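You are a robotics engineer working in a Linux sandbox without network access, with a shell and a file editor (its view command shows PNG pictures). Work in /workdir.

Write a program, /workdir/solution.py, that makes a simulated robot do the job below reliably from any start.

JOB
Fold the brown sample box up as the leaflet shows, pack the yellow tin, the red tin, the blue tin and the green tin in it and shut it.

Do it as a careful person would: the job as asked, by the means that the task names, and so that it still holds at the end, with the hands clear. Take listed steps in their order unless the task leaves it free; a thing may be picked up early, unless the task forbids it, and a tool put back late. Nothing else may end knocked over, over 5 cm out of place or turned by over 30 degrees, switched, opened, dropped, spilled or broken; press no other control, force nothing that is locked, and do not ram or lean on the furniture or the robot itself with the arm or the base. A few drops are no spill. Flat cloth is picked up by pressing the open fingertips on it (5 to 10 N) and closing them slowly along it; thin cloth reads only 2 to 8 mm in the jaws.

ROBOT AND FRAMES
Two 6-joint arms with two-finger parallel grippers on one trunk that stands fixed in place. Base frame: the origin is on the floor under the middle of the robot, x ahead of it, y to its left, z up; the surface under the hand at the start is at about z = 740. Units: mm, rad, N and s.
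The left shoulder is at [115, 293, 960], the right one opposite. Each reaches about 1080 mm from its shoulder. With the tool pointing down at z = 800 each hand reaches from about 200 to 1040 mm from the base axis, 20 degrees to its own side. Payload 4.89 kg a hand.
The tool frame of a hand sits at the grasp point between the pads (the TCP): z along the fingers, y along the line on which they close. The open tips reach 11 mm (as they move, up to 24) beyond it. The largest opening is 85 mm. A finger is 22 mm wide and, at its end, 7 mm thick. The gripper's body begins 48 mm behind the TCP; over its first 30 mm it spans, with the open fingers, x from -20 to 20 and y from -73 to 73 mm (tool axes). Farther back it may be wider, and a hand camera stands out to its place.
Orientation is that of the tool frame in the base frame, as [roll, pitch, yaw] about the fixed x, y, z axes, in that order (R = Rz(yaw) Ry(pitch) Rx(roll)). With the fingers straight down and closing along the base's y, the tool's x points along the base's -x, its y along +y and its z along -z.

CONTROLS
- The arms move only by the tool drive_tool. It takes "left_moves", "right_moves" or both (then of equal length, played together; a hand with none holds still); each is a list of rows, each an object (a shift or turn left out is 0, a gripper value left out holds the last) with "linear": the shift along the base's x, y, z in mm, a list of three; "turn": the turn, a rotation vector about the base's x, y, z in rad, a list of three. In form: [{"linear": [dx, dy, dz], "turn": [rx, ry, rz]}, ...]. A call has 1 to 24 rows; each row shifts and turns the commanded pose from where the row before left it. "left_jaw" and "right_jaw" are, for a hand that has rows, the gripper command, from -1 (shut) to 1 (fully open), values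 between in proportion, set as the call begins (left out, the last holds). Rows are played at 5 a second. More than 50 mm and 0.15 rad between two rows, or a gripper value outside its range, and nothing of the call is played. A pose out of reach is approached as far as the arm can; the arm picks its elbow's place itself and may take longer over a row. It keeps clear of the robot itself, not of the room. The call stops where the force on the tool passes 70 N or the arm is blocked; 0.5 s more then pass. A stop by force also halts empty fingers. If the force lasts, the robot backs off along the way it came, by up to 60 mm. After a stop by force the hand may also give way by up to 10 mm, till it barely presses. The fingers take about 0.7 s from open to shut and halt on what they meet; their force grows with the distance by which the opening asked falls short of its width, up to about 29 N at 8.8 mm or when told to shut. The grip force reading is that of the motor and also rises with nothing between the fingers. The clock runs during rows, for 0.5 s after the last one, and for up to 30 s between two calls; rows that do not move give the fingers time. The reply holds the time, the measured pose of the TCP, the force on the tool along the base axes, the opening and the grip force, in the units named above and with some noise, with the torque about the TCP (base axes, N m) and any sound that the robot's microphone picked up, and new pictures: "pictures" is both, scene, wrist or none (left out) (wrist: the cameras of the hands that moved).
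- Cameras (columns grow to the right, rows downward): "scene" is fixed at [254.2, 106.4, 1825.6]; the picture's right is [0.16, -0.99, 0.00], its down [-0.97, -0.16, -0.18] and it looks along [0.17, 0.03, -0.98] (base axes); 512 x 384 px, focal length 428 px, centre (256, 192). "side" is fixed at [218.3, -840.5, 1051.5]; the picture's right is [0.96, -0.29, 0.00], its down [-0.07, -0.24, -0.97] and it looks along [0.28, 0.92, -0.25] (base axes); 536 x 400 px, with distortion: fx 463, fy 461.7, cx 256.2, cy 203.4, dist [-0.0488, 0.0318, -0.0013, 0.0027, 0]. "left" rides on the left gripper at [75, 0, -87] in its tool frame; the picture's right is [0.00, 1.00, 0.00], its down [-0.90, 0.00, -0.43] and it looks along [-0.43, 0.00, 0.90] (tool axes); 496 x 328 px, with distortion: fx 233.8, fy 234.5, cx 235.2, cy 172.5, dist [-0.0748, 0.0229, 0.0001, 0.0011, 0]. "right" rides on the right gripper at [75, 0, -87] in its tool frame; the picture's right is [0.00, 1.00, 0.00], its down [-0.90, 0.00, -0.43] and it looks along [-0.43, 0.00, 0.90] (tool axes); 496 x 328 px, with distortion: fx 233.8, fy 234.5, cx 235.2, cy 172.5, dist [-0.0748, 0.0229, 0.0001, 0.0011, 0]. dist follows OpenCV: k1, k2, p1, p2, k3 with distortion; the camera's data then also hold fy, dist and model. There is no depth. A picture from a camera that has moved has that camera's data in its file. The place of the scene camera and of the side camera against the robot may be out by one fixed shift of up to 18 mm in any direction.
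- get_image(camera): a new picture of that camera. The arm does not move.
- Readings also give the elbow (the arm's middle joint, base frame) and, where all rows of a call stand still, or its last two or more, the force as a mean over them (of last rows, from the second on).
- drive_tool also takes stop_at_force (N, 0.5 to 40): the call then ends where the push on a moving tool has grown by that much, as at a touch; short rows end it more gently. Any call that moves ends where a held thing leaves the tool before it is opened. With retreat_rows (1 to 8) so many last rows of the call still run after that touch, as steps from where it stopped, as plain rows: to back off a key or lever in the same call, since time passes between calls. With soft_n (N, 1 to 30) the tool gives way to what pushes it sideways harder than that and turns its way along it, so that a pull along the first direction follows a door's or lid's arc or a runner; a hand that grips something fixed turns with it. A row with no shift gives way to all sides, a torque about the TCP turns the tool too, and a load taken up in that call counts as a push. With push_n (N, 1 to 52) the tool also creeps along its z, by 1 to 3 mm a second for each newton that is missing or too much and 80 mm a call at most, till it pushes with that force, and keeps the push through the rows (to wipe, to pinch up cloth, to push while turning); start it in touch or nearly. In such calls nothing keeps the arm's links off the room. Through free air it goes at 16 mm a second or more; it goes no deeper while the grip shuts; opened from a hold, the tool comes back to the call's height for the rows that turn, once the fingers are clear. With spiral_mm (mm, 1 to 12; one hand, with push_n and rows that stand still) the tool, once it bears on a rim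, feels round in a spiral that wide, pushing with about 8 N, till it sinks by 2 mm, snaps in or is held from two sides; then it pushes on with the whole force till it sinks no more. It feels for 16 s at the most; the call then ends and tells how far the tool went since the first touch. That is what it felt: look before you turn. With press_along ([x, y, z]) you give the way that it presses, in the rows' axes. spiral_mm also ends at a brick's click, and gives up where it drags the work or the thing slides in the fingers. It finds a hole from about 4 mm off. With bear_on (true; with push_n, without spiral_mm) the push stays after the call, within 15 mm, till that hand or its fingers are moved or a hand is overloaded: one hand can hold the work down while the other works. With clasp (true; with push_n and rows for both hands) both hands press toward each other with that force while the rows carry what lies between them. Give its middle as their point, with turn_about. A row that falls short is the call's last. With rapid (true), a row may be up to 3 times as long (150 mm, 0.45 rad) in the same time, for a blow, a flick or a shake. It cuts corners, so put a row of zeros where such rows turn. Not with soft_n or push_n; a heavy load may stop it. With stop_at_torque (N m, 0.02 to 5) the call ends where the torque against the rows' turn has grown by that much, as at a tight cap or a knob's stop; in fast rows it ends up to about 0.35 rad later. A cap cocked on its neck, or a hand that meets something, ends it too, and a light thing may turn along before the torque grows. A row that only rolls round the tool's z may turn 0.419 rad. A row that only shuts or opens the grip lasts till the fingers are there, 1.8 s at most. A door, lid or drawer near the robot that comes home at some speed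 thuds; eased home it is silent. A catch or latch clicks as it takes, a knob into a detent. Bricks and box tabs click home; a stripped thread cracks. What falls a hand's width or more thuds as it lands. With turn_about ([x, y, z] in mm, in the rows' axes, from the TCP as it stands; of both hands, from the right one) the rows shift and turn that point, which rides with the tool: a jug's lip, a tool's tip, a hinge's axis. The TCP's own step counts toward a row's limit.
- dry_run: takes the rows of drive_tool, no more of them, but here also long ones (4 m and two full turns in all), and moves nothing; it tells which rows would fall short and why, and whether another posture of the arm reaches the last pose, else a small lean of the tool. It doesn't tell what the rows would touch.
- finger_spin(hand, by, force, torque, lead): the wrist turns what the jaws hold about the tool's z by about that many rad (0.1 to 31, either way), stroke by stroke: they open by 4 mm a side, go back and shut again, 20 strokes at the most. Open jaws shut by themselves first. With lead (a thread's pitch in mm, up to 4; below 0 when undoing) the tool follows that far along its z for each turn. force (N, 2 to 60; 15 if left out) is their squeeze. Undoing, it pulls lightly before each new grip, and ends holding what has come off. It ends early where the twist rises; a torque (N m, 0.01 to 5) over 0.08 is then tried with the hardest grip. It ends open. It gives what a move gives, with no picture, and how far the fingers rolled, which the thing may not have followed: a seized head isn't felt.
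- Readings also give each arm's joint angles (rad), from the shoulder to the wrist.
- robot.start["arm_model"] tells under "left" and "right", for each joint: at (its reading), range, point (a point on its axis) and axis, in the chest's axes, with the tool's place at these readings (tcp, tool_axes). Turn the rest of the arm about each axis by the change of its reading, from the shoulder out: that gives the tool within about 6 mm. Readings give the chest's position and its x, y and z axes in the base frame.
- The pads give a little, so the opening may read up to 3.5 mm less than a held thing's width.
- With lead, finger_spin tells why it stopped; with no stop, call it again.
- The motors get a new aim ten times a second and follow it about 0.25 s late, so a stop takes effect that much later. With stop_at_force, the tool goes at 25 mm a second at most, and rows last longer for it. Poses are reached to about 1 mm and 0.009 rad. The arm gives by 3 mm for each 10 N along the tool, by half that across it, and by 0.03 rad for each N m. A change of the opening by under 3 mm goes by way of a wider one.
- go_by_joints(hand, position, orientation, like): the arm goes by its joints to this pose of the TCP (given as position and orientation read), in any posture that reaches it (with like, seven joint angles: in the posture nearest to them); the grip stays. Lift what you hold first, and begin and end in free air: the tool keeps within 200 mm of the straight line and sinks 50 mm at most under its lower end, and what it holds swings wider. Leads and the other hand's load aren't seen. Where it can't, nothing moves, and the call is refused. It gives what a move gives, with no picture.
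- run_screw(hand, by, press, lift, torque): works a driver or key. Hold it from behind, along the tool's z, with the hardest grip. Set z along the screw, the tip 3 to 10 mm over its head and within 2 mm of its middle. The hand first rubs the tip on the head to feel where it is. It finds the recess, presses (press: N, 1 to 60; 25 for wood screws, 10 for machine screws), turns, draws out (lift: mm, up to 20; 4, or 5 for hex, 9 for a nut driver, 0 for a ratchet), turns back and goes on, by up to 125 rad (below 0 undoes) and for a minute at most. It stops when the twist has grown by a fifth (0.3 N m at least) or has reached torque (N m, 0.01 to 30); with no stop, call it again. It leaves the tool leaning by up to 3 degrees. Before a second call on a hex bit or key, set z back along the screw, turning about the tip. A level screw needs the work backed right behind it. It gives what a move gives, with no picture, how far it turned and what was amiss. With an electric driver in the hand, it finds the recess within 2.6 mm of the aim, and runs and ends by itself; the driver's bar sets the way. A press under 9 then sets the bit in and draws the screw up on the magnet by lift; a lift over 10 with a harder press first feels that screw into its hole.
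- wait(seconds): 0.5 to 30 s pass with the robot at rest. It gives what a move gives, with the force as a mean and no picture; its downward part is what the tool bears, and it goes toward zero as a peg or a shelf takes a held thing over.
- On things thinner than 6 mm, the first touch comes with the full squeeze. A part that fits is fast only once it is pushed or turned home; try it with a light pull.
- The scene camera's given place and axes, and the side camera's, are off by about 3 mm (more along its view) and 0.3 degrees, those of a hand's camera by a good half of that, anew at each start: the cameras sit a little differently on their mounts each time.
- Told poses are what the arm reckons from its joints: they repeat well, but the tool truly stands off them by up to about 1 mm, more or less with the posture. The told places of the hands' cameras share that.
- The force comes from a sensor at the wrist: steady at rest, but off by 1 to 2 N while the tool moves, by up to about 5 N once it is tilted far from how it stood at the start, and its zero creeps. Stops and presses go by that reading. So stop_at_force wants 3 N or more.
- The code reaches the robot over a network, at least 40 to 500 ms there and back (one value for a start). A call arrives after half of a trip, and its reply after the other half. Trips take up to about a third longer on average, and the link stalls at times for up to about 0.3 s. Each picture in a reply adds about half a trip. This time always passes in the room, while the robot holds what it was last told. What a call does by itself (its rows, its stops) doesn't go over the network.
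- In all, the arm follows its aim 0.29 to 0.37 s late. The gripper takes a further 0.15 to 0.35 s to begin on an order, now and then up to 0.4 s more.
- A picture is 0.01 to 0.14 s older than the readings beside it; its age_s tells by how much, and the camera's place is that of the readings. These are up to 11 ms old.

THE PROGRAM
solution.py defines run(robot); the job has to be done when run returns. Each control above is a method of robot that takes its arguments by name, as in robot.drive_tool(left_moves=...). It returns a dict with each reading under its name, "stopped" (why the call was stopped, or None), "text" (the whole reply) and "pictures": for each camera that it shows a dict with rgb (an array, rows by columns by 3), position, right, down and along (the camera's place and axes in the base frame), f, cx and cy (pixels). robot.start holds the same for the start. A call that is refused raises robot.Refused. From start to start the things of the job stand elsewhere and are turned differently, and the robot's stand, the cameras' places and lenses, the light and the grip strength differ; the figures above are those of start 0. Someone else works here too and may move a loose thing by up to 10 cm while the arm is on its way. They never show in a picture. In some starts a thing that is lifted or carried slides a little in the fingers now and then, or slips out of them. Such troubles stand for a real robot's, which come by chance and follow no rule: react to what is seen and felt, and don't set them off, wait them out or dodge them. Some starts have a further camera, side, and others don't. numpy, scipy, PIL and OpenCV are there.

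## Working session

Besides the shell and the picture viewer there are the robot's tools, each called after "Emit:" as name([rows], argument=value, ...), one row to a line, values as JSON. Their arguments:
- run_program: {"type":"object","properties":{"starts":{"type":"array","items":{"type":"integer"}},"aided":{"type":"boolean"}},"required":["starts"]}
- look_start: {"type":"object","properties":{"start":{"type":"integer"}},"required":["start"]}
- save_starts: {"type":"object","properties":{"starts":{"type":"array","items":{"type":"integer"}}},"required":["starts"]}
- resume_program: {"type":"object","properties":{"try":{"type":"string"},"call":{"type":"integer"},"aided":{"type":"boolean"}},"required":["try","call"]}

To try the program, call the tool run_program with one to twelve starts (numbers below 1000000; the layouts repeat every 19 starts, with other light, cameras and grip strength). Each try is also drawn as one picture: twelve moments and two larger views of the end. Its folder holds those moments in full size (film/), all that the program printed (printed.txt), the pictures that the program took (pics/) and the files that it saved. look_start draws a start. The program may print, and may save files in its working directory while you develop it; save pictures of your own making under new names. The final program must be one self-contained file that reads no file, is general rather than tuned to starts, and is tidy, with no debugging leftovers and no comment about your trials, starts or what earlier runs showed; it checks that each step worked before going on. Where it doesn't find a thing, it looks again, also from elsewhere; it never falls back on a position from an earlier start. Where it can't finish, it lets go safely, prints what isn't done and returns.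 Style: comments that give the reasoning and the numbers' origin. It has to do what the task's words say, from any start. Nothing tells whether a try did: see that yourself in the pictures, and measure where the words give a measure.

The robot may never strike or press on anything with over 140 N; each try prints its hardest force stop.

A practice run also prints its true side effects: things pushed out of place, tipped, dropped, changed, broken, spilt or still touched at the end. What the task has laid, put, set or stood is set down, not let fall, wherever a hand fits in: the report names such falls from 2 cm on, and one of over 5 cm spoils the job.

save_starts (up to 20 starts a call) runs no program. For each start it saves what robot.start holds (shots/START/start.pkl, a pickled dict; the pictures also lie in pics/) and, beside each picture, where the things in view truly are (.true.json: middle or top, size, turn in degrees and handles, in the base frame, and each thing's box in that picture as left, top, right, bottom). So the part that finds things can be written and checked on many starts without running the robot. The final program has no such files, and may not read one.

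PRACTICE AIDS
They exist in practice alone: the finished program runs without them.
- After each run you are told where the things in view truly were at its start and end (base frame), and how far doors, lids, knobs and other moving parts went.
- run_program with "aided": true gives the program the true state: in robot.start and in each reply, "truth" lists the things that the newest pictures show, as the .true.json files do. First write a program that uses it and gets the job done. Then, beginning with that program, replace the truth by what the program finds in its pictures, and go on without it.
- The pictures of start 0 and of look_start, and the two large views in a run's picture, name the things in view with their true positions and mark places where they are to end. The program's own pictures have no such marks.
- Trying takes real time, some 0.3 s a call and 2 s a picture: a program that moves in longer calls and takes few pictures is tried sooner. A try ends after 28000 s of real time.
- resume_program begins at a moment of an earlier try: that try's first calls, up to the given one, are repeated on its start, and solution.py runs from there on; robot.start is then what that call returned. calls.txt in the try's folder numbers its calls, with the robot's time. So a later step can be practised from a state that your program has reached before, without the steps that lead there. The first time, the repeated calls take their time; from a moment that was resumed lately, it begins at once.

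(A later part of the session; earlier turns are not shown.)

```bash
cd /workdir; ls; wc -l sol/*; cat mk; cat sol/c_things.py
```

```text
an.py
e1.py
e2.py
e3.py
e4.py
e5.py
ed.py
extra_carry.py
extra_lid.py
extra_lid2.py
extra_watch.py
geo.py
kin.py
lg
lgs
lib0.py
lib1.py
lst.py
mk
mk.sh
mock.py
mont.py
p1.py
p2.py
p3.py
p4.py
pics
runs
shots
show.py
sol
sol_run41
solution.py
st.py
start0
tc.py
tcol.py
tcol2.py
tk.py
tk2.py
tk3.py
tl.py
tl2.py
tl3.py
tl4.py
tl5.py
tl6.py
tt.py
tv.py
tv2.py
tv3.py
tv4.py
v
  132 sol/a_base.py
  179 sol/b_vision.py
   50 sol/c_things.py
  262 sol/d_hands.py
  675 sol/e_job.py
   80 sol/z_dev.py
 1378 total
#!/bin/bash
# mk final | mk dev [STOP] [SIDE] [statefile]
cd /workdir
if [ $1 = final ]; then cat sol/[a-e]_*.py > solution.py; else
cat sol/[a-e]_*.py sol/z_dev.py > solution.py
echo "STOP=${2:-99}; SIDE=${3:-0}" >> solution.py
if [ -n "$4" ]; then echo "RESUME='$(base64 -w0 $4)'" >> solution.py; else echo "RESUME=None" >> solution.py; fi
[ -f extra.py ] && cat extra.py >> solution.py
fi
python -c "import ast;ast.parse(open('solution.py').read())"; wc -l solution.py


TIN_HUES = {'yellow': (42, 14), 'red': (4, 16), 'blue': (228, 25), 'green': (135, 45)}  # hue and its spread
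TIN_TOP = 23.0  # a tin is 20 high and stands on the tray (4), in the box (2.6) or on the mat


def find_tin(picture, colour, middle, half, top=TIN_TOP):
    """The best match for a tin's lid near middle, as (score, place in the base frame); 1 is a perfect score.

    The lid is a coloured disc of radius 18 with a white stripe 11 wide across it.
    """
    hue, saturation, value = np.moveaxis(cv2.cvtColor(picture.rgb / 255, cv2.COLOR_RGB2HSV), 2, 0)
    wanted, spread = TIN_HUES[colour]
    strength = saturation * np.clip(1.5 - np.abs(wrap(hue - wanted)) / spread, 0, 1) * (value > 0.15)
    cell = 1.5
    view = picture.top_view(strength, middle, half, cell, top)
    vivid = picture.top_view((strength * value) ** 1.5, middle, half, cell, top)  # sets yellow off from the dull card
    x, y = np.mgrid[-15:16, -15:16] * cell
    lids = [cv2.GaussianBlur(((np.hypot(x, y) < 18) & (np.abs(x * cos(a) + y * sin(a)) > 5.5)).astype(np.float32), (0, 0), 1.2)
            for a in range(0, 180, 15)]
    scores = np.max([cv2.matchTemplate(vivid, lid, cv2.TM_CCOEFF_NORMED) for lid in lids], 0)
    scores *= np.clip(cv2.blur(view, (21, 21))[15:-15, 15:-15] / 0.12, 0, 1)  # a faint tint is no tin
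    index = np.array(np.unravel_index(scores.argmax(), scores.shape))
    return scores.max(), np.array([*(middle[:2] + (index - np.array(scores.shape) // 2) * cell), TABLE])


class Mat:
    """How far each place on the mat is from its edge and from other things than the box."""

    MIDDLE, HALF, CELL = np.array([500.0, -150.0]), np.array([400, 650]), 5

    def __init__(self, pictures, frame, shape):
        green = np.any([p.top_view(p.mat, self.MIDDLE, self.HALF, self.CELL) > 0.5 for p in pictures], 0).astype(np.uint8)
        green = cv2.morphologyEx(green, cv2.MORPH_OPEN, np.ones((2, 2)))
        box = cv2.dilate(fill(green.shape, [self.cells(frame.out(c))[:, ::-1] for c in shape]), np.ones((5, 5)))
        # Closing bridges the lines printed on the mat; the hull cuts off where the box overhangs its edge.
        joined = cv2.morphologyEx(green | box, cv2.MORPH_CLOSE, np.ones((4, 4)))
        parts = cv2.connectedComponents(cv2.morphologyEx(joined, cv2.MORPH_OPEN, np.ones((5, 5))))[1]
        free = (parts == parts[tuple(self.cells(frame.origin).astype(int))]).astype(np.uint8)
        free &= fill(free.shape, [np.argwhere(free & green)[:, ::-1]])
        self.distance = self.CELL * (cv2.distanceTransform(free, cv2.DIST_L2, 5) - cv2.distanceTransform(1 - free, cv2.DIST_L2, 5))
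        self.widest = self.MIDDLE - self.HALF + self.CELL * np.argwhere(self.distance > self.distance.max() - 8).mean(0)

    def cells(self, points):
        return (points[..., :2] - self.MIDDLE + self.HALF) / self.CELL

    def room(self, points):
        """The distance at base-frame points; below 0 off the free mat."""
        cells = np.clip(np.round(self.cells(points)).astype(int), 0, np.array(self.distance.shape) - 1)
        return self.distance[cells[..., 0], cells[..., 1]]
```

```bash
cd /workdir; cat sol/e_job.py | sed -n 1,420p
```

```text
# ---------------------------------------------------------------- the job

class Stage:
    """What a part of the job needs of the box's place, in the box frame.

    spots are (X, Y, free radius) on the mat; left and right are the (X, Y) over which those wrists work.
    """

    def __init__(self, angles, spots, left, right):
        self.angles, self.spots, self.work = angles, spots, {'left': left, 'right': right}

    def margin(self, job, places, angle):
        """By how many mm the tightest need is met, with the box's origin at each of the places."""
        def at(x, y):
            return places + (rz(angle) @ [x, y, 0])[:2]

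        return np.min([job.mat.room(at(x, y)) - radius for x, y, radius in self.spots]
                      + [hand.reach(at(x, y)) for hand in job.hands for x, y in self.work[hand.name]], 0)

    def best_frame(self, job):
        """The box's present frame if that will do, else a near one with room to spare."""
        here = job.box.origin[:2]
        if self.angles[0] - 2 <= job.box.angle <= self.angles[-1] + 2 and self.margin(job, here, job.box.angle) > 3:
            return job.box
        places = np.mgrid[330:680:5, -400:100:5].reshape(2, -1).T.astype(float)
        scores = np.array([np.minimum(self.margin(job, places, a), 25) - 0.02 * np.linalg.norm(places - here, axis=1)
                           for a in self.angles])
        a, k = np.unravel_index(scores.argmax(), scores.shape)
        return Frame(*places[k], self.angles[a])


# The fingers come down some 20 beyond each free edge, and lie low in front of the front wall to roll it.
FRONT_STAGE = Stage((-10, -5, 0, 5, 10),
                    [(s * x, y, r) for s in (1, -1) for x, y, r in
                     [(150, 0, 25), (132, 126, 10), (0, 195, 25), (40, 250, 10), (121, -223, 5), (66, -285, 5)]],
                    left=[(-150, -25), (87, 118), (-87, 118), (0, 195), (87, 0)], right=[(150, 25), (47, 0), (0, -225)])
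# Turned a little to the left, the box keeps the right wrist out of line with its elbow when the tool lies level.
BACK_STAGE = Stage((5, 10),
                   [(s * x, y, r) for s in (1, -1) for x, y, r in
                    [(86, 69, 20), (0, 110, 10), (140, -183, 25), (0, -305, 25), (40, -390, 5)]] + [(165, -183, 10)],
                   left=[(-140, -183), (-60, -183), (48, 65), (-48, 65)], right=[(-87, -113), (140, -183), (0, -330), (0, 65)])

FROM_AFAR = turn([0, 1, 0], 45) @ tool(90)  # the right hand's wrist leans out over the far side
FRONT_WALL = 65.5  # Y of the middle of the finished front wall, which is 9.5 thick
SLOTS = [(32, -28), (-32, -28), (32, 22), (-32, 22)]  # for the tins: clear of where the wings and the flap come down
TIN_GRIP = 34, 44  # what the jaws read on a tin, which is 40 across


class Job(Arms):
    def __init__(self, robot):
        super().__init__(robot)
        self.hands = (self.left, self.right)
        self.folds, self.tipped = dict.fromkeys(PANELS, 0.0), False  # the card's state, as last seen
        self.mounts = {}  # how far each camera sits off its told place
        self.mat = None
        self.packed = set()

    # ------------------------------------------------------------ looking

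    def picture(self, camera):
        return Picture(self.robot.get_image(camera=camera)['pictures'][camera], camera, self.mounts.get(camera, (0, 0, 0)))

    def survey(self):
        """Finds the blank, the cameras' true places and the free part of the mat."""
        pictures = self.search()
        # Seen from opposite sides, a camera's error moves the blank opposite ways, so both can be worked out.
        close = []
        for hand in self.hands:
            for yaw in (-90 * hand.side, 90 * hand.side):
                hand.travel(self.box.out([0, -56, 0]) * [1, 1, 0] + [0, -30 * sin(yaw), 190], tool(yaw), 190, 85, BASE)
                close.append(self.picture(hand.name))
            self.stand_by(hand, away=400)
        fits = [self.fit([picture]) for picture in close]
        self.box = fits[-1].frame
        if max(fit.frame.gap(self.box) for fit in fits) > 14:
            raise Trouble('the blank was moved while it was being measured')
        fit = Fit(close, self.box, {}, cameras=('left', 'right'))
        if not fit.good(self.box):
            raise Trouble('the blank is not seen clearly')
        self.box, self.mounts = fit.frame, fit.mounts
        scene = self.picture('scene')
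        self.mounts['scene'] = scene.axes @ (self.box.origin - self.fit([scene]).frame.origin)
        pictures = [Picture(p.data, p.name, self.mounts[p.name]) for p in [scene] + pictures + close]
        self.mat = Mat(pictures, self.box, card_shape({}))

    def search(self):
        """Seeks the box all over the bench and at any turn, with the hands aside. Gives the pictures taken."""
        self.drive({hand: hand.route(np.array([470, y, 300]), tool(), 300, BASE) for hand, y in zip(self.hands, (280, -520))}, rest=1)
        pictures = [self.picture(camera) for camera in ('scene', 'left', 'right')]
        shape = card_shape(self.folds, self.tipped)
        for picture in pictures:
            frame = search_box(picture, shape, Frame(480, -150, 0), np.array([260, 420]), np.arange(0, 360, 4))
            fit = Fit([picture], frame, self.folds, self.tipped)
            if fit.hits > 40 and fit.share > 0.55:
                self.box = fit.frame
                return pictures
        raise Trouble('the box is not to be seen')

    def fit(self, pictures, creases=()):
        """The best fit of the box where it was, or up to 120 mm from there, and lying either way."""
        fits = []
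        for tipped in [self.tipped] + [not self.tipped] * int(self.folds['back wall'] > 15 and not self.packed):
            found = search_box(pictures[0], card_shape(self.folds, tipped), self.box, 120, np.arange(-30, 31, 3))
            for frame in (self.box, found):
                folds = dict(self.folds)
                for name in creases:
                    folds[name] = search_fold(pictures, frame, folds, tipped, name)
                fits.append(Fit(pictures, frame, folds, tipped, creases))
        return max(fits, key=lambda fit: fit.hits * fit.share * (1.2 if fit is fits[0] else 1))

    def look(self, hand, *creases):
        """Finds the box and the named creases' angles with a hand's camera. Tells how far the box was off."""
        pictures = [self.picture(hand.name)]
        fit = self.fit(pictures, creases)
        if not fit.good(self.box):
            hand.shift(z=120, rest=2)
            pictures.insert(0, self.picture(hand.name))
            hand.shift(z=-120)
            fit = self.fit(pictures, creases)
        if not fit.good(self.box):
            raise Lost('the box is not seen where it was')
        gap = fit.frame.gap(self.box)
        self.box, self.folds, self.tipped = fit.frame, fit.folds, fit.tipped
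        return gap

    def view(self, hand, *creases, x=0):
        """Looks at the box from the hand's own end, where the other hand and the raised panels hide least."""
        toward = self.toward(hand)
        y, z = {1: (-110, 190), -1: (-270, 150)}[toward] if self.tipped else (85 * toward, max(130, self.over()))
        hand.travel(np.array([x, y, z]), tool(-90 * toward), self.over())
        return self.look(hand, *creases)

    # ------------------------------------------------------------ getting about

    def toward(self, hand):
        """1 if the box's front is toward the hand's arm, else -1."""
        return hand.side * (1 if abs(self.box.angle) < 90 else -1)

    def over(self):
        """A height at which the fingertips clear the card."""
        return max(80, max(corners[:, 2].max() for corners in card_shape(self.folds, self.tipped)) + 30)

    def stand_by(self, *hands, away=250):
        for hand in hands:
            hand.lift_off()
        height = max(150, self.over())
        self.drive({hand: hand.route(np.array([470, self.box.y + hand.side * away, height]), tool(-90 * hand.side), height, BASE)
                    for hand in hands})

    def let_go(self):
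        """Frees both hands from whatever they were doing and takes them out of the way."""
        for hand in self.hands:
            if not hand.pressing:
                hand.sync()
                if hand.jaw == 0 and hand.read('width') > TIN_GRIP[0]:  # a tin is set down first
                    hand.shift(z=8 - hand.tip()[2], step=4, stop_at_force=6)
                if hand.jaw < 8:
                    hand.open(min(hand.read('width') + 14, 85))
        for hand in sorted(self.hands, key=lambda hand: bool(hand.pressing)):
            hand.lift_off()
            hand.shift(z=max(self.over() - hand.tip()[2], 0), step=20)
        self.stand_by(*self.hands)

    def hold(self, holder, spot, axes, *creases):
        """Holds the card to the mat at a spot, while the other hand's camera tells where it lies."""
        worker = self.other(holder)
        if holder.pressing == spot and f'{holder.name}_still pressing with' in self.reply:
            return
        self.stand_by(*self.hands)
        for _ in range(3):
            holder.travel(np.array([*spot, 70]), axes, self.over(), width=25)
            if self.view(worker, *creases) < 25:
                break
            self.stand_by(worker)
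        holder.move([(np.array([*spot, 20]), axes)], step=25, rest=2)
        holder.press(spot, 30)  # on the mat (friction 0.35) this holds well against the 10 N of prying
        if self.look(worker, *creases) > 15:
            raise Trouble('the box was moved as the hand came down')

    def take_wall(self, hand, spot, axes, least, most):
        """Pinches a standing wall from above."""
        for _ in range(3):
            hand.travel(np.array([*spot, max(110, self.over())]), axes, self.over(), width=36)
            if self.look(hand) < 25:
                break
        hand.move([(np.array([*spot, z]), axes) for z in (62, 16)], step=25)
        hand.pinch(least, most, 'wall')

    def place_box(self, stage, spot, yaw, least, most):
        """Takes the box by a standing wall to a place that suits the stage."""
        for _ in range(3):
            goal = stage.best_frame(self)
            if goal.gap(self.box) < 12:
                return
            swing = wrap(goal.angle - self.box.angle)
            grip = np.array([*spot, 16])

            def ease(choice):
                hand, yaw = choice
                start, end = self.box.out(grip), goal.out(grip)
                first = wrap(yaw + self.box.angle, hand.mid_yaw(start))
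                return min(hand.reach(start), hand.reach(end), 3 * (170 - abs(first - hand.mid_yaw(start))),
                           3 * (170 - abs(first + swing - hand.mid_yaw(end))))

            hand, grip_yaw = max([(hand, y) for hand in self.hands for y in (yaw, yaw + 180)], key=ease)
            # A small turn is made with the card gliding on the mat. A big one needs more room than there is between
            # the leaflet and the robot's bench, so it is made above them, over the widest part of the mat.
            aloft = abs(swing) > 60
            self.stand_by(*self.hands, away=450 if aloft else 280 + abs(goal.y - self.box.y))
            self.take_wall(hand, spot, tool(grip_yaw), least, most)
            middle = np.array([0, -56, 0])
            start, end = (np.array([*frame.out(middle)[:2], self.box.angle + a]) for frame, a in ((self.box, 0), (goal, swing)))
            legs = [start] + [np.array([*self.mat.widest, a]) for a in (start[2], end[2]) if aloft] + [end]
            frames = [Frame(*step).shifted(*-middle[:2]) for a, b in zip(legs, legs[1:])
                      for step in np.linspace(a, b, 2 + int(abs(b[2] - a[2]) / 6))]
            lift = 190 if aloft else 3
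            try:
                self.drive({hand: [hand.poses([(grip + lift * UP, tool(grip_yaw))], frame=frame)[0] for frame in frames]}, step=20)
                self.box = goal
            finally:
                hand.shift(z=-lift, step=12, rest=2)
            hand.open(36)
            hand.shift(z=self.over() + 20, step=30, rest=1)
            self.look(hand)
        raise Trouble('the box does not get to a place with room to fold it')

    # ------------------------------------------------------------ folding

    def first_side(self):
        """The side that is best folded where the blank lies: there must be mat beside it, within a hand's reach."""
        def ease(s):
            edge = self.box.out([s * 150, 0, 0])
            return min(self.mat.room(edge), max(hand.reach(edge) for hand in self.hands) / 2)

        return max((1, -1), key=ease)

    def fold_side(self, s):
        """Leaflet step 2. Card springs back by some 55 degrees, less the longer it is held."""
        side = 'side', s
        worker = max(self.hands, key=lambda hand: hand.reach(self.box.out([s * 150, 0, 0])))
        holder = self.other(worker)
        toward = self.toward(holder)
        self.hold(holder, (-20 * s, 42 * toward), tool(-90 * toward, 45 * toward), side)
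        yaw = 90 - 90 * s  # the camera toward the box's middle, away from the shoulders, if the last joint allows
        if abs(wrap(worker.possible_yaw(yaw, [s * 120, 0, 0]) - yaw)) > 1:
            yaw += 180
        flap = Flap(worker, (s * 86.5, 25 * toward), (s, 0), 48, tool(yaw))
        worker.travel(*flap.point(56, 40), self.over(), width=30)
        if self.folds[side] < 24:
            flap.pry(self.folds[side], 62)
        self.folds[side] = 84
        flap.fold(148, 33, 10, -30 * toward)  # any farther and the ears, lying on the flat walls, would be bent back
        self.folds.update({('front ear', s): -3, ('back ear', s): -3})
        self.view(worker, side)
        if self.folds[side] < 80:  # on a side that leans out, the ear stands in the inner wall's way
            raise Trouble('the side does not stand upright')

    def fold_ear(self, hand, end, s):
        """Pinches an ear near its tip and rolls it round its upright crease, far enough past square to stay there."""
        ear = ('front ear' if end > 0 else 'back ear'), s
        radius = 52 if end > 0 else 47
        start = self.folds[ear] if self.folds[ear] > 20 else 0

        def point(angle, z=16, out=0):
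            return (np.array([s * (87.5 + out - radius * sin(angle)), end * (66 + radius * cos(angle)), z]),
                    tool(s * end * (angle - 90)))

        hand.travel(*point(start, 65, 5), self.over(), width=40)
        hand.move([point(start, 16, 5)], step=25)
        hand.jaw = hand.width = 0.0
        hand.move([point(start, 16, 5), point(start)], rest=4)
        hand.check_grip(1, 7, 'ear')
        self.folds[ear] = 86
        hand.move([point(a) for a in np.arange(163, start, -8)[::-1]], rest=10)
        hand.check_grip(1, 7, 'ear')
        hand.move([point(a) for a in np.linspace(155, 86, 10)])
        hand.open(20)
        self.view(hand, ear)
        if self.folds[ear] < 65:
            raise Trouble('the ear does not stay in')

    def fold_front_ear(self, s):
        """Leaflet step 3."""
        self.hold(self.right, (0, -40), tool(90, -45), ('front ear', s))
        self.fold_ear(self.left, 1, s)

    def raise_front_wall(self):
        """Leaflet step 4. A push would only bend the inner wall, so that is pinched and carries the front wall up."""
        hand = self.left
        self.hold(self.right, (0, -40), tool(90, -45), 'front wall')
        if self.folds['front wall'] > 30:
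            return
        flap = Flap(hand, (0, 121), (0, 1), 49, tool(-90))
        hand.travel(*flap.point(57, 40), self.over(), width=10)
        flap.pry(self.folds['inner wall'], 50)  # leaves the edge some 12 mm over the mat

        def point(wall, inner, out=0, up=0):
            """22 along the inner wall, for the front wall's and the inner wall's slopes."""
            return (np.array([0, 69 + flap.length - 49 + 52 * cos(wall) + 22 * cos(inner) + out,
                              2.2 + 52 * sin(wall) + 22 * sin(inner) + up]), tool(0, 90 - inner))

        hand.shift(z=50)
        hand.move([point(0, 45, 32, 50)], width=30)
        hand.move([point(0, 45, 32), point(0, 45)], step=15)
        hand.pinch(1, 7, 'inner wall')
        self.folds.update({'front wall': 44, 'wall top': 6, 'inner wall': 11})
        hand.move([point(a, 45 + 0.65 * a) for a in range(5, 90, 6)], step=10, rest=4)
        hand.move([point(a, a + 18) for a in range(80, 45, -8)], step=10)
        hand.move([point(48, 66)] * 3 + [point(48, 66, 18, 42)], width=40, step=20)
        self.view(hand, 'front wall')
        if self.folds['front wall'] < 30:
            raise Trouble('the front wall does not stay up')

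    def crease_wall_top(self):
        """Leaflet step 5 needs two creases that lie 7 apart. Left to itself the inner one would take most of the bend,
        and the outer one would spring the tabs out again. So the outer one is made first, with the inner one between the pads.
        """
        hand = self.left
        self.hold(self.right, (0, -40), tool(90, -45), 'front wall')

        def point(wall, bend, out=3):
            """out from the outer crease, for the front wall's slope and the bend there."""
            return (np.array([0, 69 + 48.4 * cos(wall) + out * cos(wall + bend), CARD / 2 + 48.4 * sin(wall) + out * sin(wall + bend)]),
                    tool(0, 90 - wall - bend))

        wall, bend = self.folds['front wall'], self.folds['wall top'] + self.folds['inner wall']
        hand.travel(*point(wall, bend, 75), self.over(), width=26)
        hand.move([point(wall, bend)], step=20)
        hand.pinch(1, 7, 'inner wall')
        self.folds.update({'wall top': 52, 'inner wall': 14})
        hand.move([point(*station) for station in np.linspace((wall, bend), (30, 112), 14)])
        self.wait(5)
        hand.move([point(*station) for station in np.linspace((30, 112), (wall, 60), 8)])
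        hand.open(26)
        hand.move([point(wall, 64, 75)], step=25)
        self.view(hand, 'wall top')
        if self.folds['wall top'] < 35:
            raise Trouble('the wall top is not creased')

    def roll_inner_wall(self):
        """Leaflet step 5. One finger backs the front wall; the other rolls the inner wall over the ears and down."""
        hand = self.left
        self.hold(self.right, (0, -40), tool(90, -45), 'front wall', 'inner wall')
        if self.clicks >= 2 and self.folds['front wall'] > 80:
            return
        self.clicks = 0

        def go(jaw, stations, **options):
            """A station is Y and z of the outer fingertip, the tool's lean and the opening that the jaws will have."""
            hand.jaw = hand.width = jaw
            self.drive({hand: [hand.poses([(np.array([0, y, z]), tool(0, lean))], (0, width / 2), width=width)[0]
                               for y, z, lean, width in stations]}, **options)

        hand.travel(np.array([0, 170, 120]), tool(0, 35), self.over(), width=60)
        go(60, [(190, 50, 60, 60)])
        go(60, [(165, 14, 60, 60), (120, 14, 60, 60), (85, 26, 60, 60), (70, 33, 60, 60), (70, 33, 58, 46)], step=8)
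        go(46, [(70, 33, 58, 46), (70, 33, 52, 46), (70, 33, 46, 34)], rest=2)
        go(34, [(70, 32, lean, 34) for lean in (44, 37, 30, 23)], step=6, rest=2)
        go(34, [(70, 30, lean, 34) for lean in (15, 7, 0)] + [(70, 22, 0, 34)], step=6, rest=2)
        go(24, [(70, 20, 0, 26), (70, 15, 0, 24)], rest=3)
        self.folds.update({'front wall': 47, 'wall top': 35, 'inner wall': 62})  # where it springs to if it does not latch
        # The tabs drag on the floor on their way to the slots. Rising as they squeeze, the fingers take the load off them.
        for _ in range(4):
            hand.move([(np.array([0, FRONT_WALL, z]), tool()) for z in (13, 13, 14, 15, 16, 17, 18, 19)], width=0, rest=2)
            if hand.read('width') < 11.5:
                break
            hand.open(24)
        try:
            hand.check_grip(7, 11.5, 'doubled front wall')
            self.latch_tabs()
        except Trouble:
            hand.open(85)  # the walls spring apart, and would cling between half-open jaws
            raise
        self.folds.update({'front wall': 90, 'wall top': 88, 'inner wall': 92})
        for s in (1, -1):
            self.folds.update({('side', s): 90, ('front ear', s): 90})
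        hand.shift(z=60, step=25)
        self.view(hand)

    def latch_tabs(self):
        """While the left hand keeps the tabs over their slots, with a grip that lets them slide, the right presses on the wall's top."""
        presser = self.right
        self.left.jaw = 6.5
        self.left.move([(np.array([0, FRONT_WALL, 15]), tool())], rest=2)
        presser.lift_off()
        presser.move([(np.array([0, -80, 90]), tool(90, -45))], width=0)
        presser.move([(np.array(tip), FROM_AFAR) for tip in ((110, -40, 90), (100, 64, 90), (56, 64, 76))], step=30, rest=1)
        presser.touch(24, 'top of the front wall')
        presser.shift(z=-4, step=2, rest=2)
        while self.clicks < 2 and presser.force()[2] < 50 and presser.tip()[2] > 49:
            presser.shift(z=-2, rest=2)
        if self.clicks >= 2:  # the tabs click 1 mm deep in their slots; free of the grip, they sink the rest of the way
            self.left.open(30)
            presser.shift(z=-np.clip((30 - presser.force()[2]) / 3.3, 0, 6), step=2, rest=3)
        presser.move([(np.array([x, y, 90]), FROM_AFAR) for x, y in ((70, 64), (110, 40), (110, -80))], step=30)
        self.stand_by(presser)
        if self.clicks < 2:
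            raise Trouble('the tabs have not clicked into their slots')

    def fold_back_ear(self, s):
        """Leaflet step 6. The left hand holds the front wall at the corner that is out of the right hand's way."""
        self.stand_by(self.right)
        self.take_wall(self.left, (-48 * s, FRONT_WALL), tool(), 7, 12)
        self.view(self.right, ('back ear', s))
        self.fold_ear(self.right, -1, s)
        self.left.open(30)
        self.left.shift(z=70, step=30)

    def wall_point(self, angle, up=0):
        """The grip on the front wall with the floor tipped up by the angle."""
        return BACK_CREASE + rx(angle) @ [0, 69 + FRONT_WALL, 14.7 + up], tool(0, -angle)

    def fold_back_wall(self):
        """Leaflet step 7. Tipping the tray upright creases the back wall while the mat keeps the lid straight."""
        hand = self.right
        self.stand_by(*self.hands, away=300)
        self.take_wall(hand, (0, FRONT_WALL), tool(), 7, 12)
        hand.move([self.wall_point(a) for a in np.linspace(5, 93, 16)], rest=10)
```

```bash
cd /workdir; cat sol/e_job.py | sed -n 420,680p
```

```text
        hand.move([self.wall_point(a) for a in np.linspace(5, 93, 16)], rest=10)
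        hand.check_grip(7, 12, 'front wall')
        # The crease springs back to about 36 degrees. Let go there, the box stays on its lid, ready for the wings.
        hand.move([self.wall_point(a) for a in np.linspace(85, 36, 8)], rest=1)
        self.folds['back wall'], self.tipped = 36, True
        hand.open(34)
        hand.move([self.wall_point(36, 70)], step=25)
        self.stand_by(hand)
        self.view(self.left, 'back wall')
        if not self.tipped or self.folds['back wall'] < 22:
            raise Trouble('the back wall is not creased')

    def hold_lid(self, holder, crease):
        if holder is self.left:  # leaning less, to stay over the tipped tray
            self.hold(holder, (0, -160), tool(90, 30), crease)
        else:
            self.hold(holder, (40, -200), tool(90, -45), crease)

    def fold_wing(self, s):
        """Leaflet step 8. A wing has to lean in a little, or it would land on the side as the lid shuts."""
        wing = 'wing', s
        worker = self.right if s > 0 else self.left
        self.hold_lid(self.other(worker), wing)
        yaw = worker.possible_yaw(180, [s * 100, -190, 0])  # the camera on the far side, clear of the other arm
        flap = Flap(worker, (s * 82, -183), (s, 0), 39.5, tool(yaw))
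        if s < 0:  # high over the near wing the wrist would meet the right upper arm, so it comes down beside the tray
            worker.travel(np.array([-141, -110, 62]), flap.axes, self.over(), width=10)
        worker.travel(*flap.point(48, 40), 62 if s < 0 else self.over(), width=10)
        if self.folds[wing] < 24:
            flap.pry(self.folds[wing], 62)
        self.folds[wing] = 97
        flap.fold(180, 29, 2, -20 if s > 0 else 0)
        self.view(worker, wing)
        if self.folds[wing] < 88:
            raise Trouble('the wing does not stay in')

    def fold_flap(self):
        """Leaflet step 9. Only the flap's spring against the front wall keeps the lid shut, so it is not overbent."""
        self.hold_lid(self.left, 'flap')
        flap = Flap(self.right, (0, -245), (0, -1), 40, tool(90))
        self.right.travel(*flap.point(48, 40), self.over(), width=10)
        if self.folds['flap'] < 24:
            flap.pry(self.folds['flap'], 62)
        self.folds['flap'] = 60
        flap.fold(114, 29, 0.5, 0)
        self.view(self.right, 'flap')
        if self.folds['flap'] < 45:
            raise Trouble('the flap does not stay in')

    def right_tray(self):
        """Sets the tray down on its floor again."""
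        hand = self.left
        self.stand_by(*self.hands, away=330)
        self.view(hand, 'back wall')
        if self.tipped:
            angle = self.folds['back wall']
            hand.travel(*self.wall_point(angle, 75), self.over() + 20, width=36)
            hand.move([self.wall_point(angle, 5)], step=25)
            hand.jaw = hand.width = 0.0
            hand.move([self.wall_point(a) for a in np.linspace(angle, 0, 7)], rest=2)
            hand.check_grip(7, 12, 'front wall')
            self.tipped = False
            hand.open(30)
            self.view(hand)
        if self.tipped:
            raise Trouble('the tray does not stay on its floor')

    # ------------------------------------------------------------ packing

    def tins_in(self, picture, middle, half):
        """The places of the tins that the picture shows near middle."""
        found = {colour: find_tin(picture, colour, middle, half) for colour in TIN_HUES}
        return {colour: place for colour, (score, place) in found.items() if score > 0.82}

    def seek_tin(self, colour):
        """Where a tin is: asks the scene camera, then the left hand's camera from several places along the mat."""
        hand = self.left
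        for y in (None, 250, 50, -150, 400):
            if y is not None:
                hand.travel(np.array([430, y, 260]), tool(), 260, frame=BASE)
            tins = self.tins_in(self.picture('scene' if y is None else 'left'), np.array([480, -50]), np.array([320, 520]))
            if colour in tins:
                return tins[colour]
        raise Trouble(f'the {colour} tin is not to be seen')

    def tin_grip(self, place, others):
        """The tool's axes and lean for a tin: clear of other tins and the tray's walls, and leaning out near the arm's foot."""
        out = place[:2] - self.left.foot
        lean = np.degrees(np.arcsin(np.clip((350 - np.linalg.norm(out)) / 260, 0, 0.4)))  # the wrist is 260 from the tips

        def room(yaw):
            """Up to the 16 that a finger needs round its middle."""
            fingers = [place + side * rz(yaw)[:, 1] for side in (-34, 34)]
            return min([np.linalg.norm(finger - other) - 20 for finger in fingers for other in others]
                       + [abs(max(np.abs(self.box.into(finger)[:2]) - [86, 65])) - 3 for finger in fingers] + [16])

        yaw = max(heading(out) + np.array([0, -15, 15, -30, 30, -45, 45, -60, 60, -75, 75, -90]), key=room)
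        return rz(yaw - self.box.angle + 90) @ tool(-90, -lean), lean

    def tin_miss(self, colour, spot, top=TIN_TOP):
        """The way from a tin to the spot where it should be; infinite if the left hand's camera does not see it there.

        With so little to choose from, a weaker match will do than in a search.
        """
        score, place = find_tin(self.picture('left'), colour, self.box.out([*spot, 0]), 50, top)
        return spot - self.box.into(place)[:2] if score > 0.65 else np.full(2, np.inf)

    def take_tin(self, colour):
        """Grips a tin, looking again at each stage of the way. Gives the fingertips' height and the tool's lean."""
        hand = self.left
        place, others = self.seek_tin(colour), []
        for _ in range(4):
            hand.travel(self.box.into(place) + 100 * UP, self.tin_grip(place, others)[0], self.over(), width=56)
            tins = self.tins_in(self.picture('left'), place, 150)
            if colour not in tins:
                raise Trouble(f'the {colour} tin is not where it was seen')
            place, expected, others = tins.pop(colour), place, list(tins.values())
            if np.linalg.norm(place - expected) < 25:
                at, (axes, lean) = self.box.into(place), self.tin_grip(place, others)
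                hand.move([(at + z * UP, axes) for z in (66, 34)], step=25, rest=2)
                if np.linalg.norm(self.tin_miss(colour, at[:2])) < 6:  # the jaws have 8 to spare on each side
                    break
        else:
            raise Trouble(f'the {colour} tin does not stay in one place')
        low = 11 + 11 * sin(lean)
        if hand.move([(at + low * UP, axes)], step=5, stop_at_force=8) and hand.tip()[2] > low + 5:
            raise Trouble(f'the fingers came down on something beside the {colour} tin')
        hand.pinch(*TIN_GRIP, f'{colour} tin')
        return low, lean

    def set_tin_down(self, colour, slot, low):
        """A tin that has slid in the fingers comes down off its place, or on a neighbour, which is 20 high."""
        hand = self.left
        for _ in range(3):
            hand.touch(42, "box's floor", step=2)
            hand.check_grip(*TIN_GRIP, f'{colour} tin')
            perched = hand.tip()[2] > low + 12
            miss = np.nan_to_num(self.tin_miss(colour, slot, TIN_TOP + 20 * perched), posinf=0)
            if np.linalg.norm(miss) < 4 and not perched:
                return
            hand.shift(z=6)
            hand.shift(*miss, step=5, rest=2)
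        raise Trouble(f'the {colour} tin does not come down in its place')

    def pack_tin(self, colour, slot):
        hand = self.left
        low, lean = self.take_tin(colour)
        axes, height = tool(-90, -lean), low + 58  # the tin's bottom clears the walls by 10
        hand.travel(np.array([slot[0], 60, height]), axes, height)
        hand.check_grip(*TIN_GRIP, f'{colour} tin')
        self.look(hand)
        hand.move([(np.array([*slot, z]), axes) for z in (height, low + 28)], step=20, rest=2)
        self.set_tin_down(colour, slot, low)
        hand.open(50)
        hand.shift(z=60, step=30, rest=2)
        if np.linalg.norm(self.tin_miss(colour, slot)) > 12:
            raise Trouble(f'the {colour} tin does not stand in its place in the box')
        self.packed.add(colour)

    # ------------------------------------------------------------ shutting

    def shut_lid(self):
        """Leaflet step 10. The right hand's open jaws take back wall and lid round together; the left tucks the flap in."""
        front, back = self.left, self.right
        self.stand_by(back, away=330)
        self.view(front)
        leaning = tool(-90, 45)
        front.travel(np.array([0, FRONT_WALL - 7.8, 68]), leaning, 110, width=60)
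        front.press('front wall', 22)

        def upper(place, pitch=35):
            return back.poses([(place, tool(0, pitch - 90))], (0, 42.5))[0]

        def lid_at(slope):
            """The upper fingertip stays 80 from the lid's crease, or it would drag the box along.

            Once the lower one, 85 away, meets the upright back wall, the hand tilts so that it stays there.
            """
            tip = rx(slope) @ [0, 80, CARD / 2]
            return upper(BACK_CREASE + 48 * UP + tip, max(35, np.degrees(np.arcsin((tip[1] + 1.8) / 85))))

        def tuck(y, z):
            """The fingertips' upper corner. It stays over 10 above the flap's edge, which would catch on it."""
            return front.poses([(np.array([0, y, z]), leaning)], (-11, 0))[0]

        back.travel(np.array([0, -284, 135]), tool(0, -55), self.over(), width=85)
        self.drive({back: [upper(np.array([0, -240, 95]))]})
        sweep = (30, 165), (37, 160), (45, 155), (55, 148), (65, 142), (75, 136), (85, 130), (90, 128)
        self.drive({back: [upper(BACK_CREASE + rx(-a) @ [0, -r, -CARD / 2]) for a, r in sweep]}, step=12, rest=2)
        self.drive({back: [lid_at(slope) for slope in range(84, 41, -6)]}, step=10, rest=2)
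        self.folds.update({'back wall': 90, 'lid': 90, 'flap': 88})
        front.lift_off()
        front.move([(np.array([0, 115, 75]), leaning)])
        # Under a slope of 20 the flap's edge would no longer swing in over the front wall.
        self.drive({back: [lid_at(slope) for slope in (36, 30, 25)]}, rest=2)
        self.drive({front: [tuck(100, 100), tuck(72, 92), tuck(60, 84), tuck(52, 79)]}, step=8, rest=2)
        self.drive({back: [lid_at(slope) for slope in (22, 20, 18, 16, 13)],
                    front: [tuck(52, 76), tuck(53, 74), tuck(54, 72), tuck(55, 70), tuck(57, 68)]}, rest=2)
        self.drive({front: [tuck(110, 90)]})
        self.drive({back: [lid_at(slope) for slope in (9, 6, 3, 1, 0.3)]}, rest=3)
        back.shift(y=-70, z=110)
        self.stand_by(back)
        # Seen at a slant, a gaping lid shows against the mat beyond the box.
        self.view(front, 'lid', 'back wall', x=max((-70, 70), key=lambda x: self.mat.room(self.box.out([-2 * x, 30, 0]))))
        if self.folds['back wall'] + self.folds['lid'] < 174:
            raise Trouble('the lid is not shut')

    # ------------------------------------------------------------ the whole

    def steps(self):
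        yield 'find the blank', self.survey
        first = self.first_side()
        yield 'fold the first side up', lambda: self.fold_side(first)
        yield 'make room for the front', lambda: self.place_box(FRONT_STAGE, (88 * first, -30), 90, 1, 7)
        yield 'fold the second side up', lambda: self.fold_side(-first)
        yield 'fold the near front ear in', lambda: self.fold_front_ear(-1)
        yield 'fold the far front ear in', lambda: self.fold_front_ear(1)
        yield 'fold the front wall up', self.raise_front_wall
        yield 'crease the wall top', self.crease_wall_top
        yield 'roll the inner wall over', self.roll_inner_wall
        yield 'make room for the back', lambda: self.place_box(BACK_STAGE, (0, FRONT_WALL), 0, 7, 12)
        yield 'fold the far back ear in', lambda: self.fold_back_ear(1)
        yield 'fold the near back ear in', lambda: self.fold_back_ear(-1)
        yield 'fold the back wall up', self.fold_back_wall
        yield 'fold the near wing in', lambda: self.fold_wing(-1)
        yield 'fold the far wing in', lambda: self.fold_wing(1)
        yield 'fold the flap in', self.fold_flap
        yield 'set the tray down', self.right_tray
        for colour, slot in zip(TIN_HUES, SLOTS):
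            yield f'pack the {colour} tin', lambda: self.pack_tin(colour, slot)
        yield 'shut the lid', self.shut_lid

    def attempt(self, name, step):
        for _ in range(4):
            try:
                step()
                return True
            except (Trouble, self.robot.Refused) as trouble:
                print(f'Trying to {name}: {trouble}')
                try:
                    self.let_go()
                    if isinstance(trouble, Lost):
                        self.search()
                except (Trouble, self.robot.Refused) as trouble:
                    print(f'Letting go: {trouble}')
        return False


def run(robot):
    job = Job(robot)
    for name, step in job.steps():
        if not job.attempt(name, step):
            print(f'Not done: could not {name}, and so did none of the steps after it.')
            return
    job.stand_by(*job.hands, away=300)
    print('The box is folded, packed and shut.')
```

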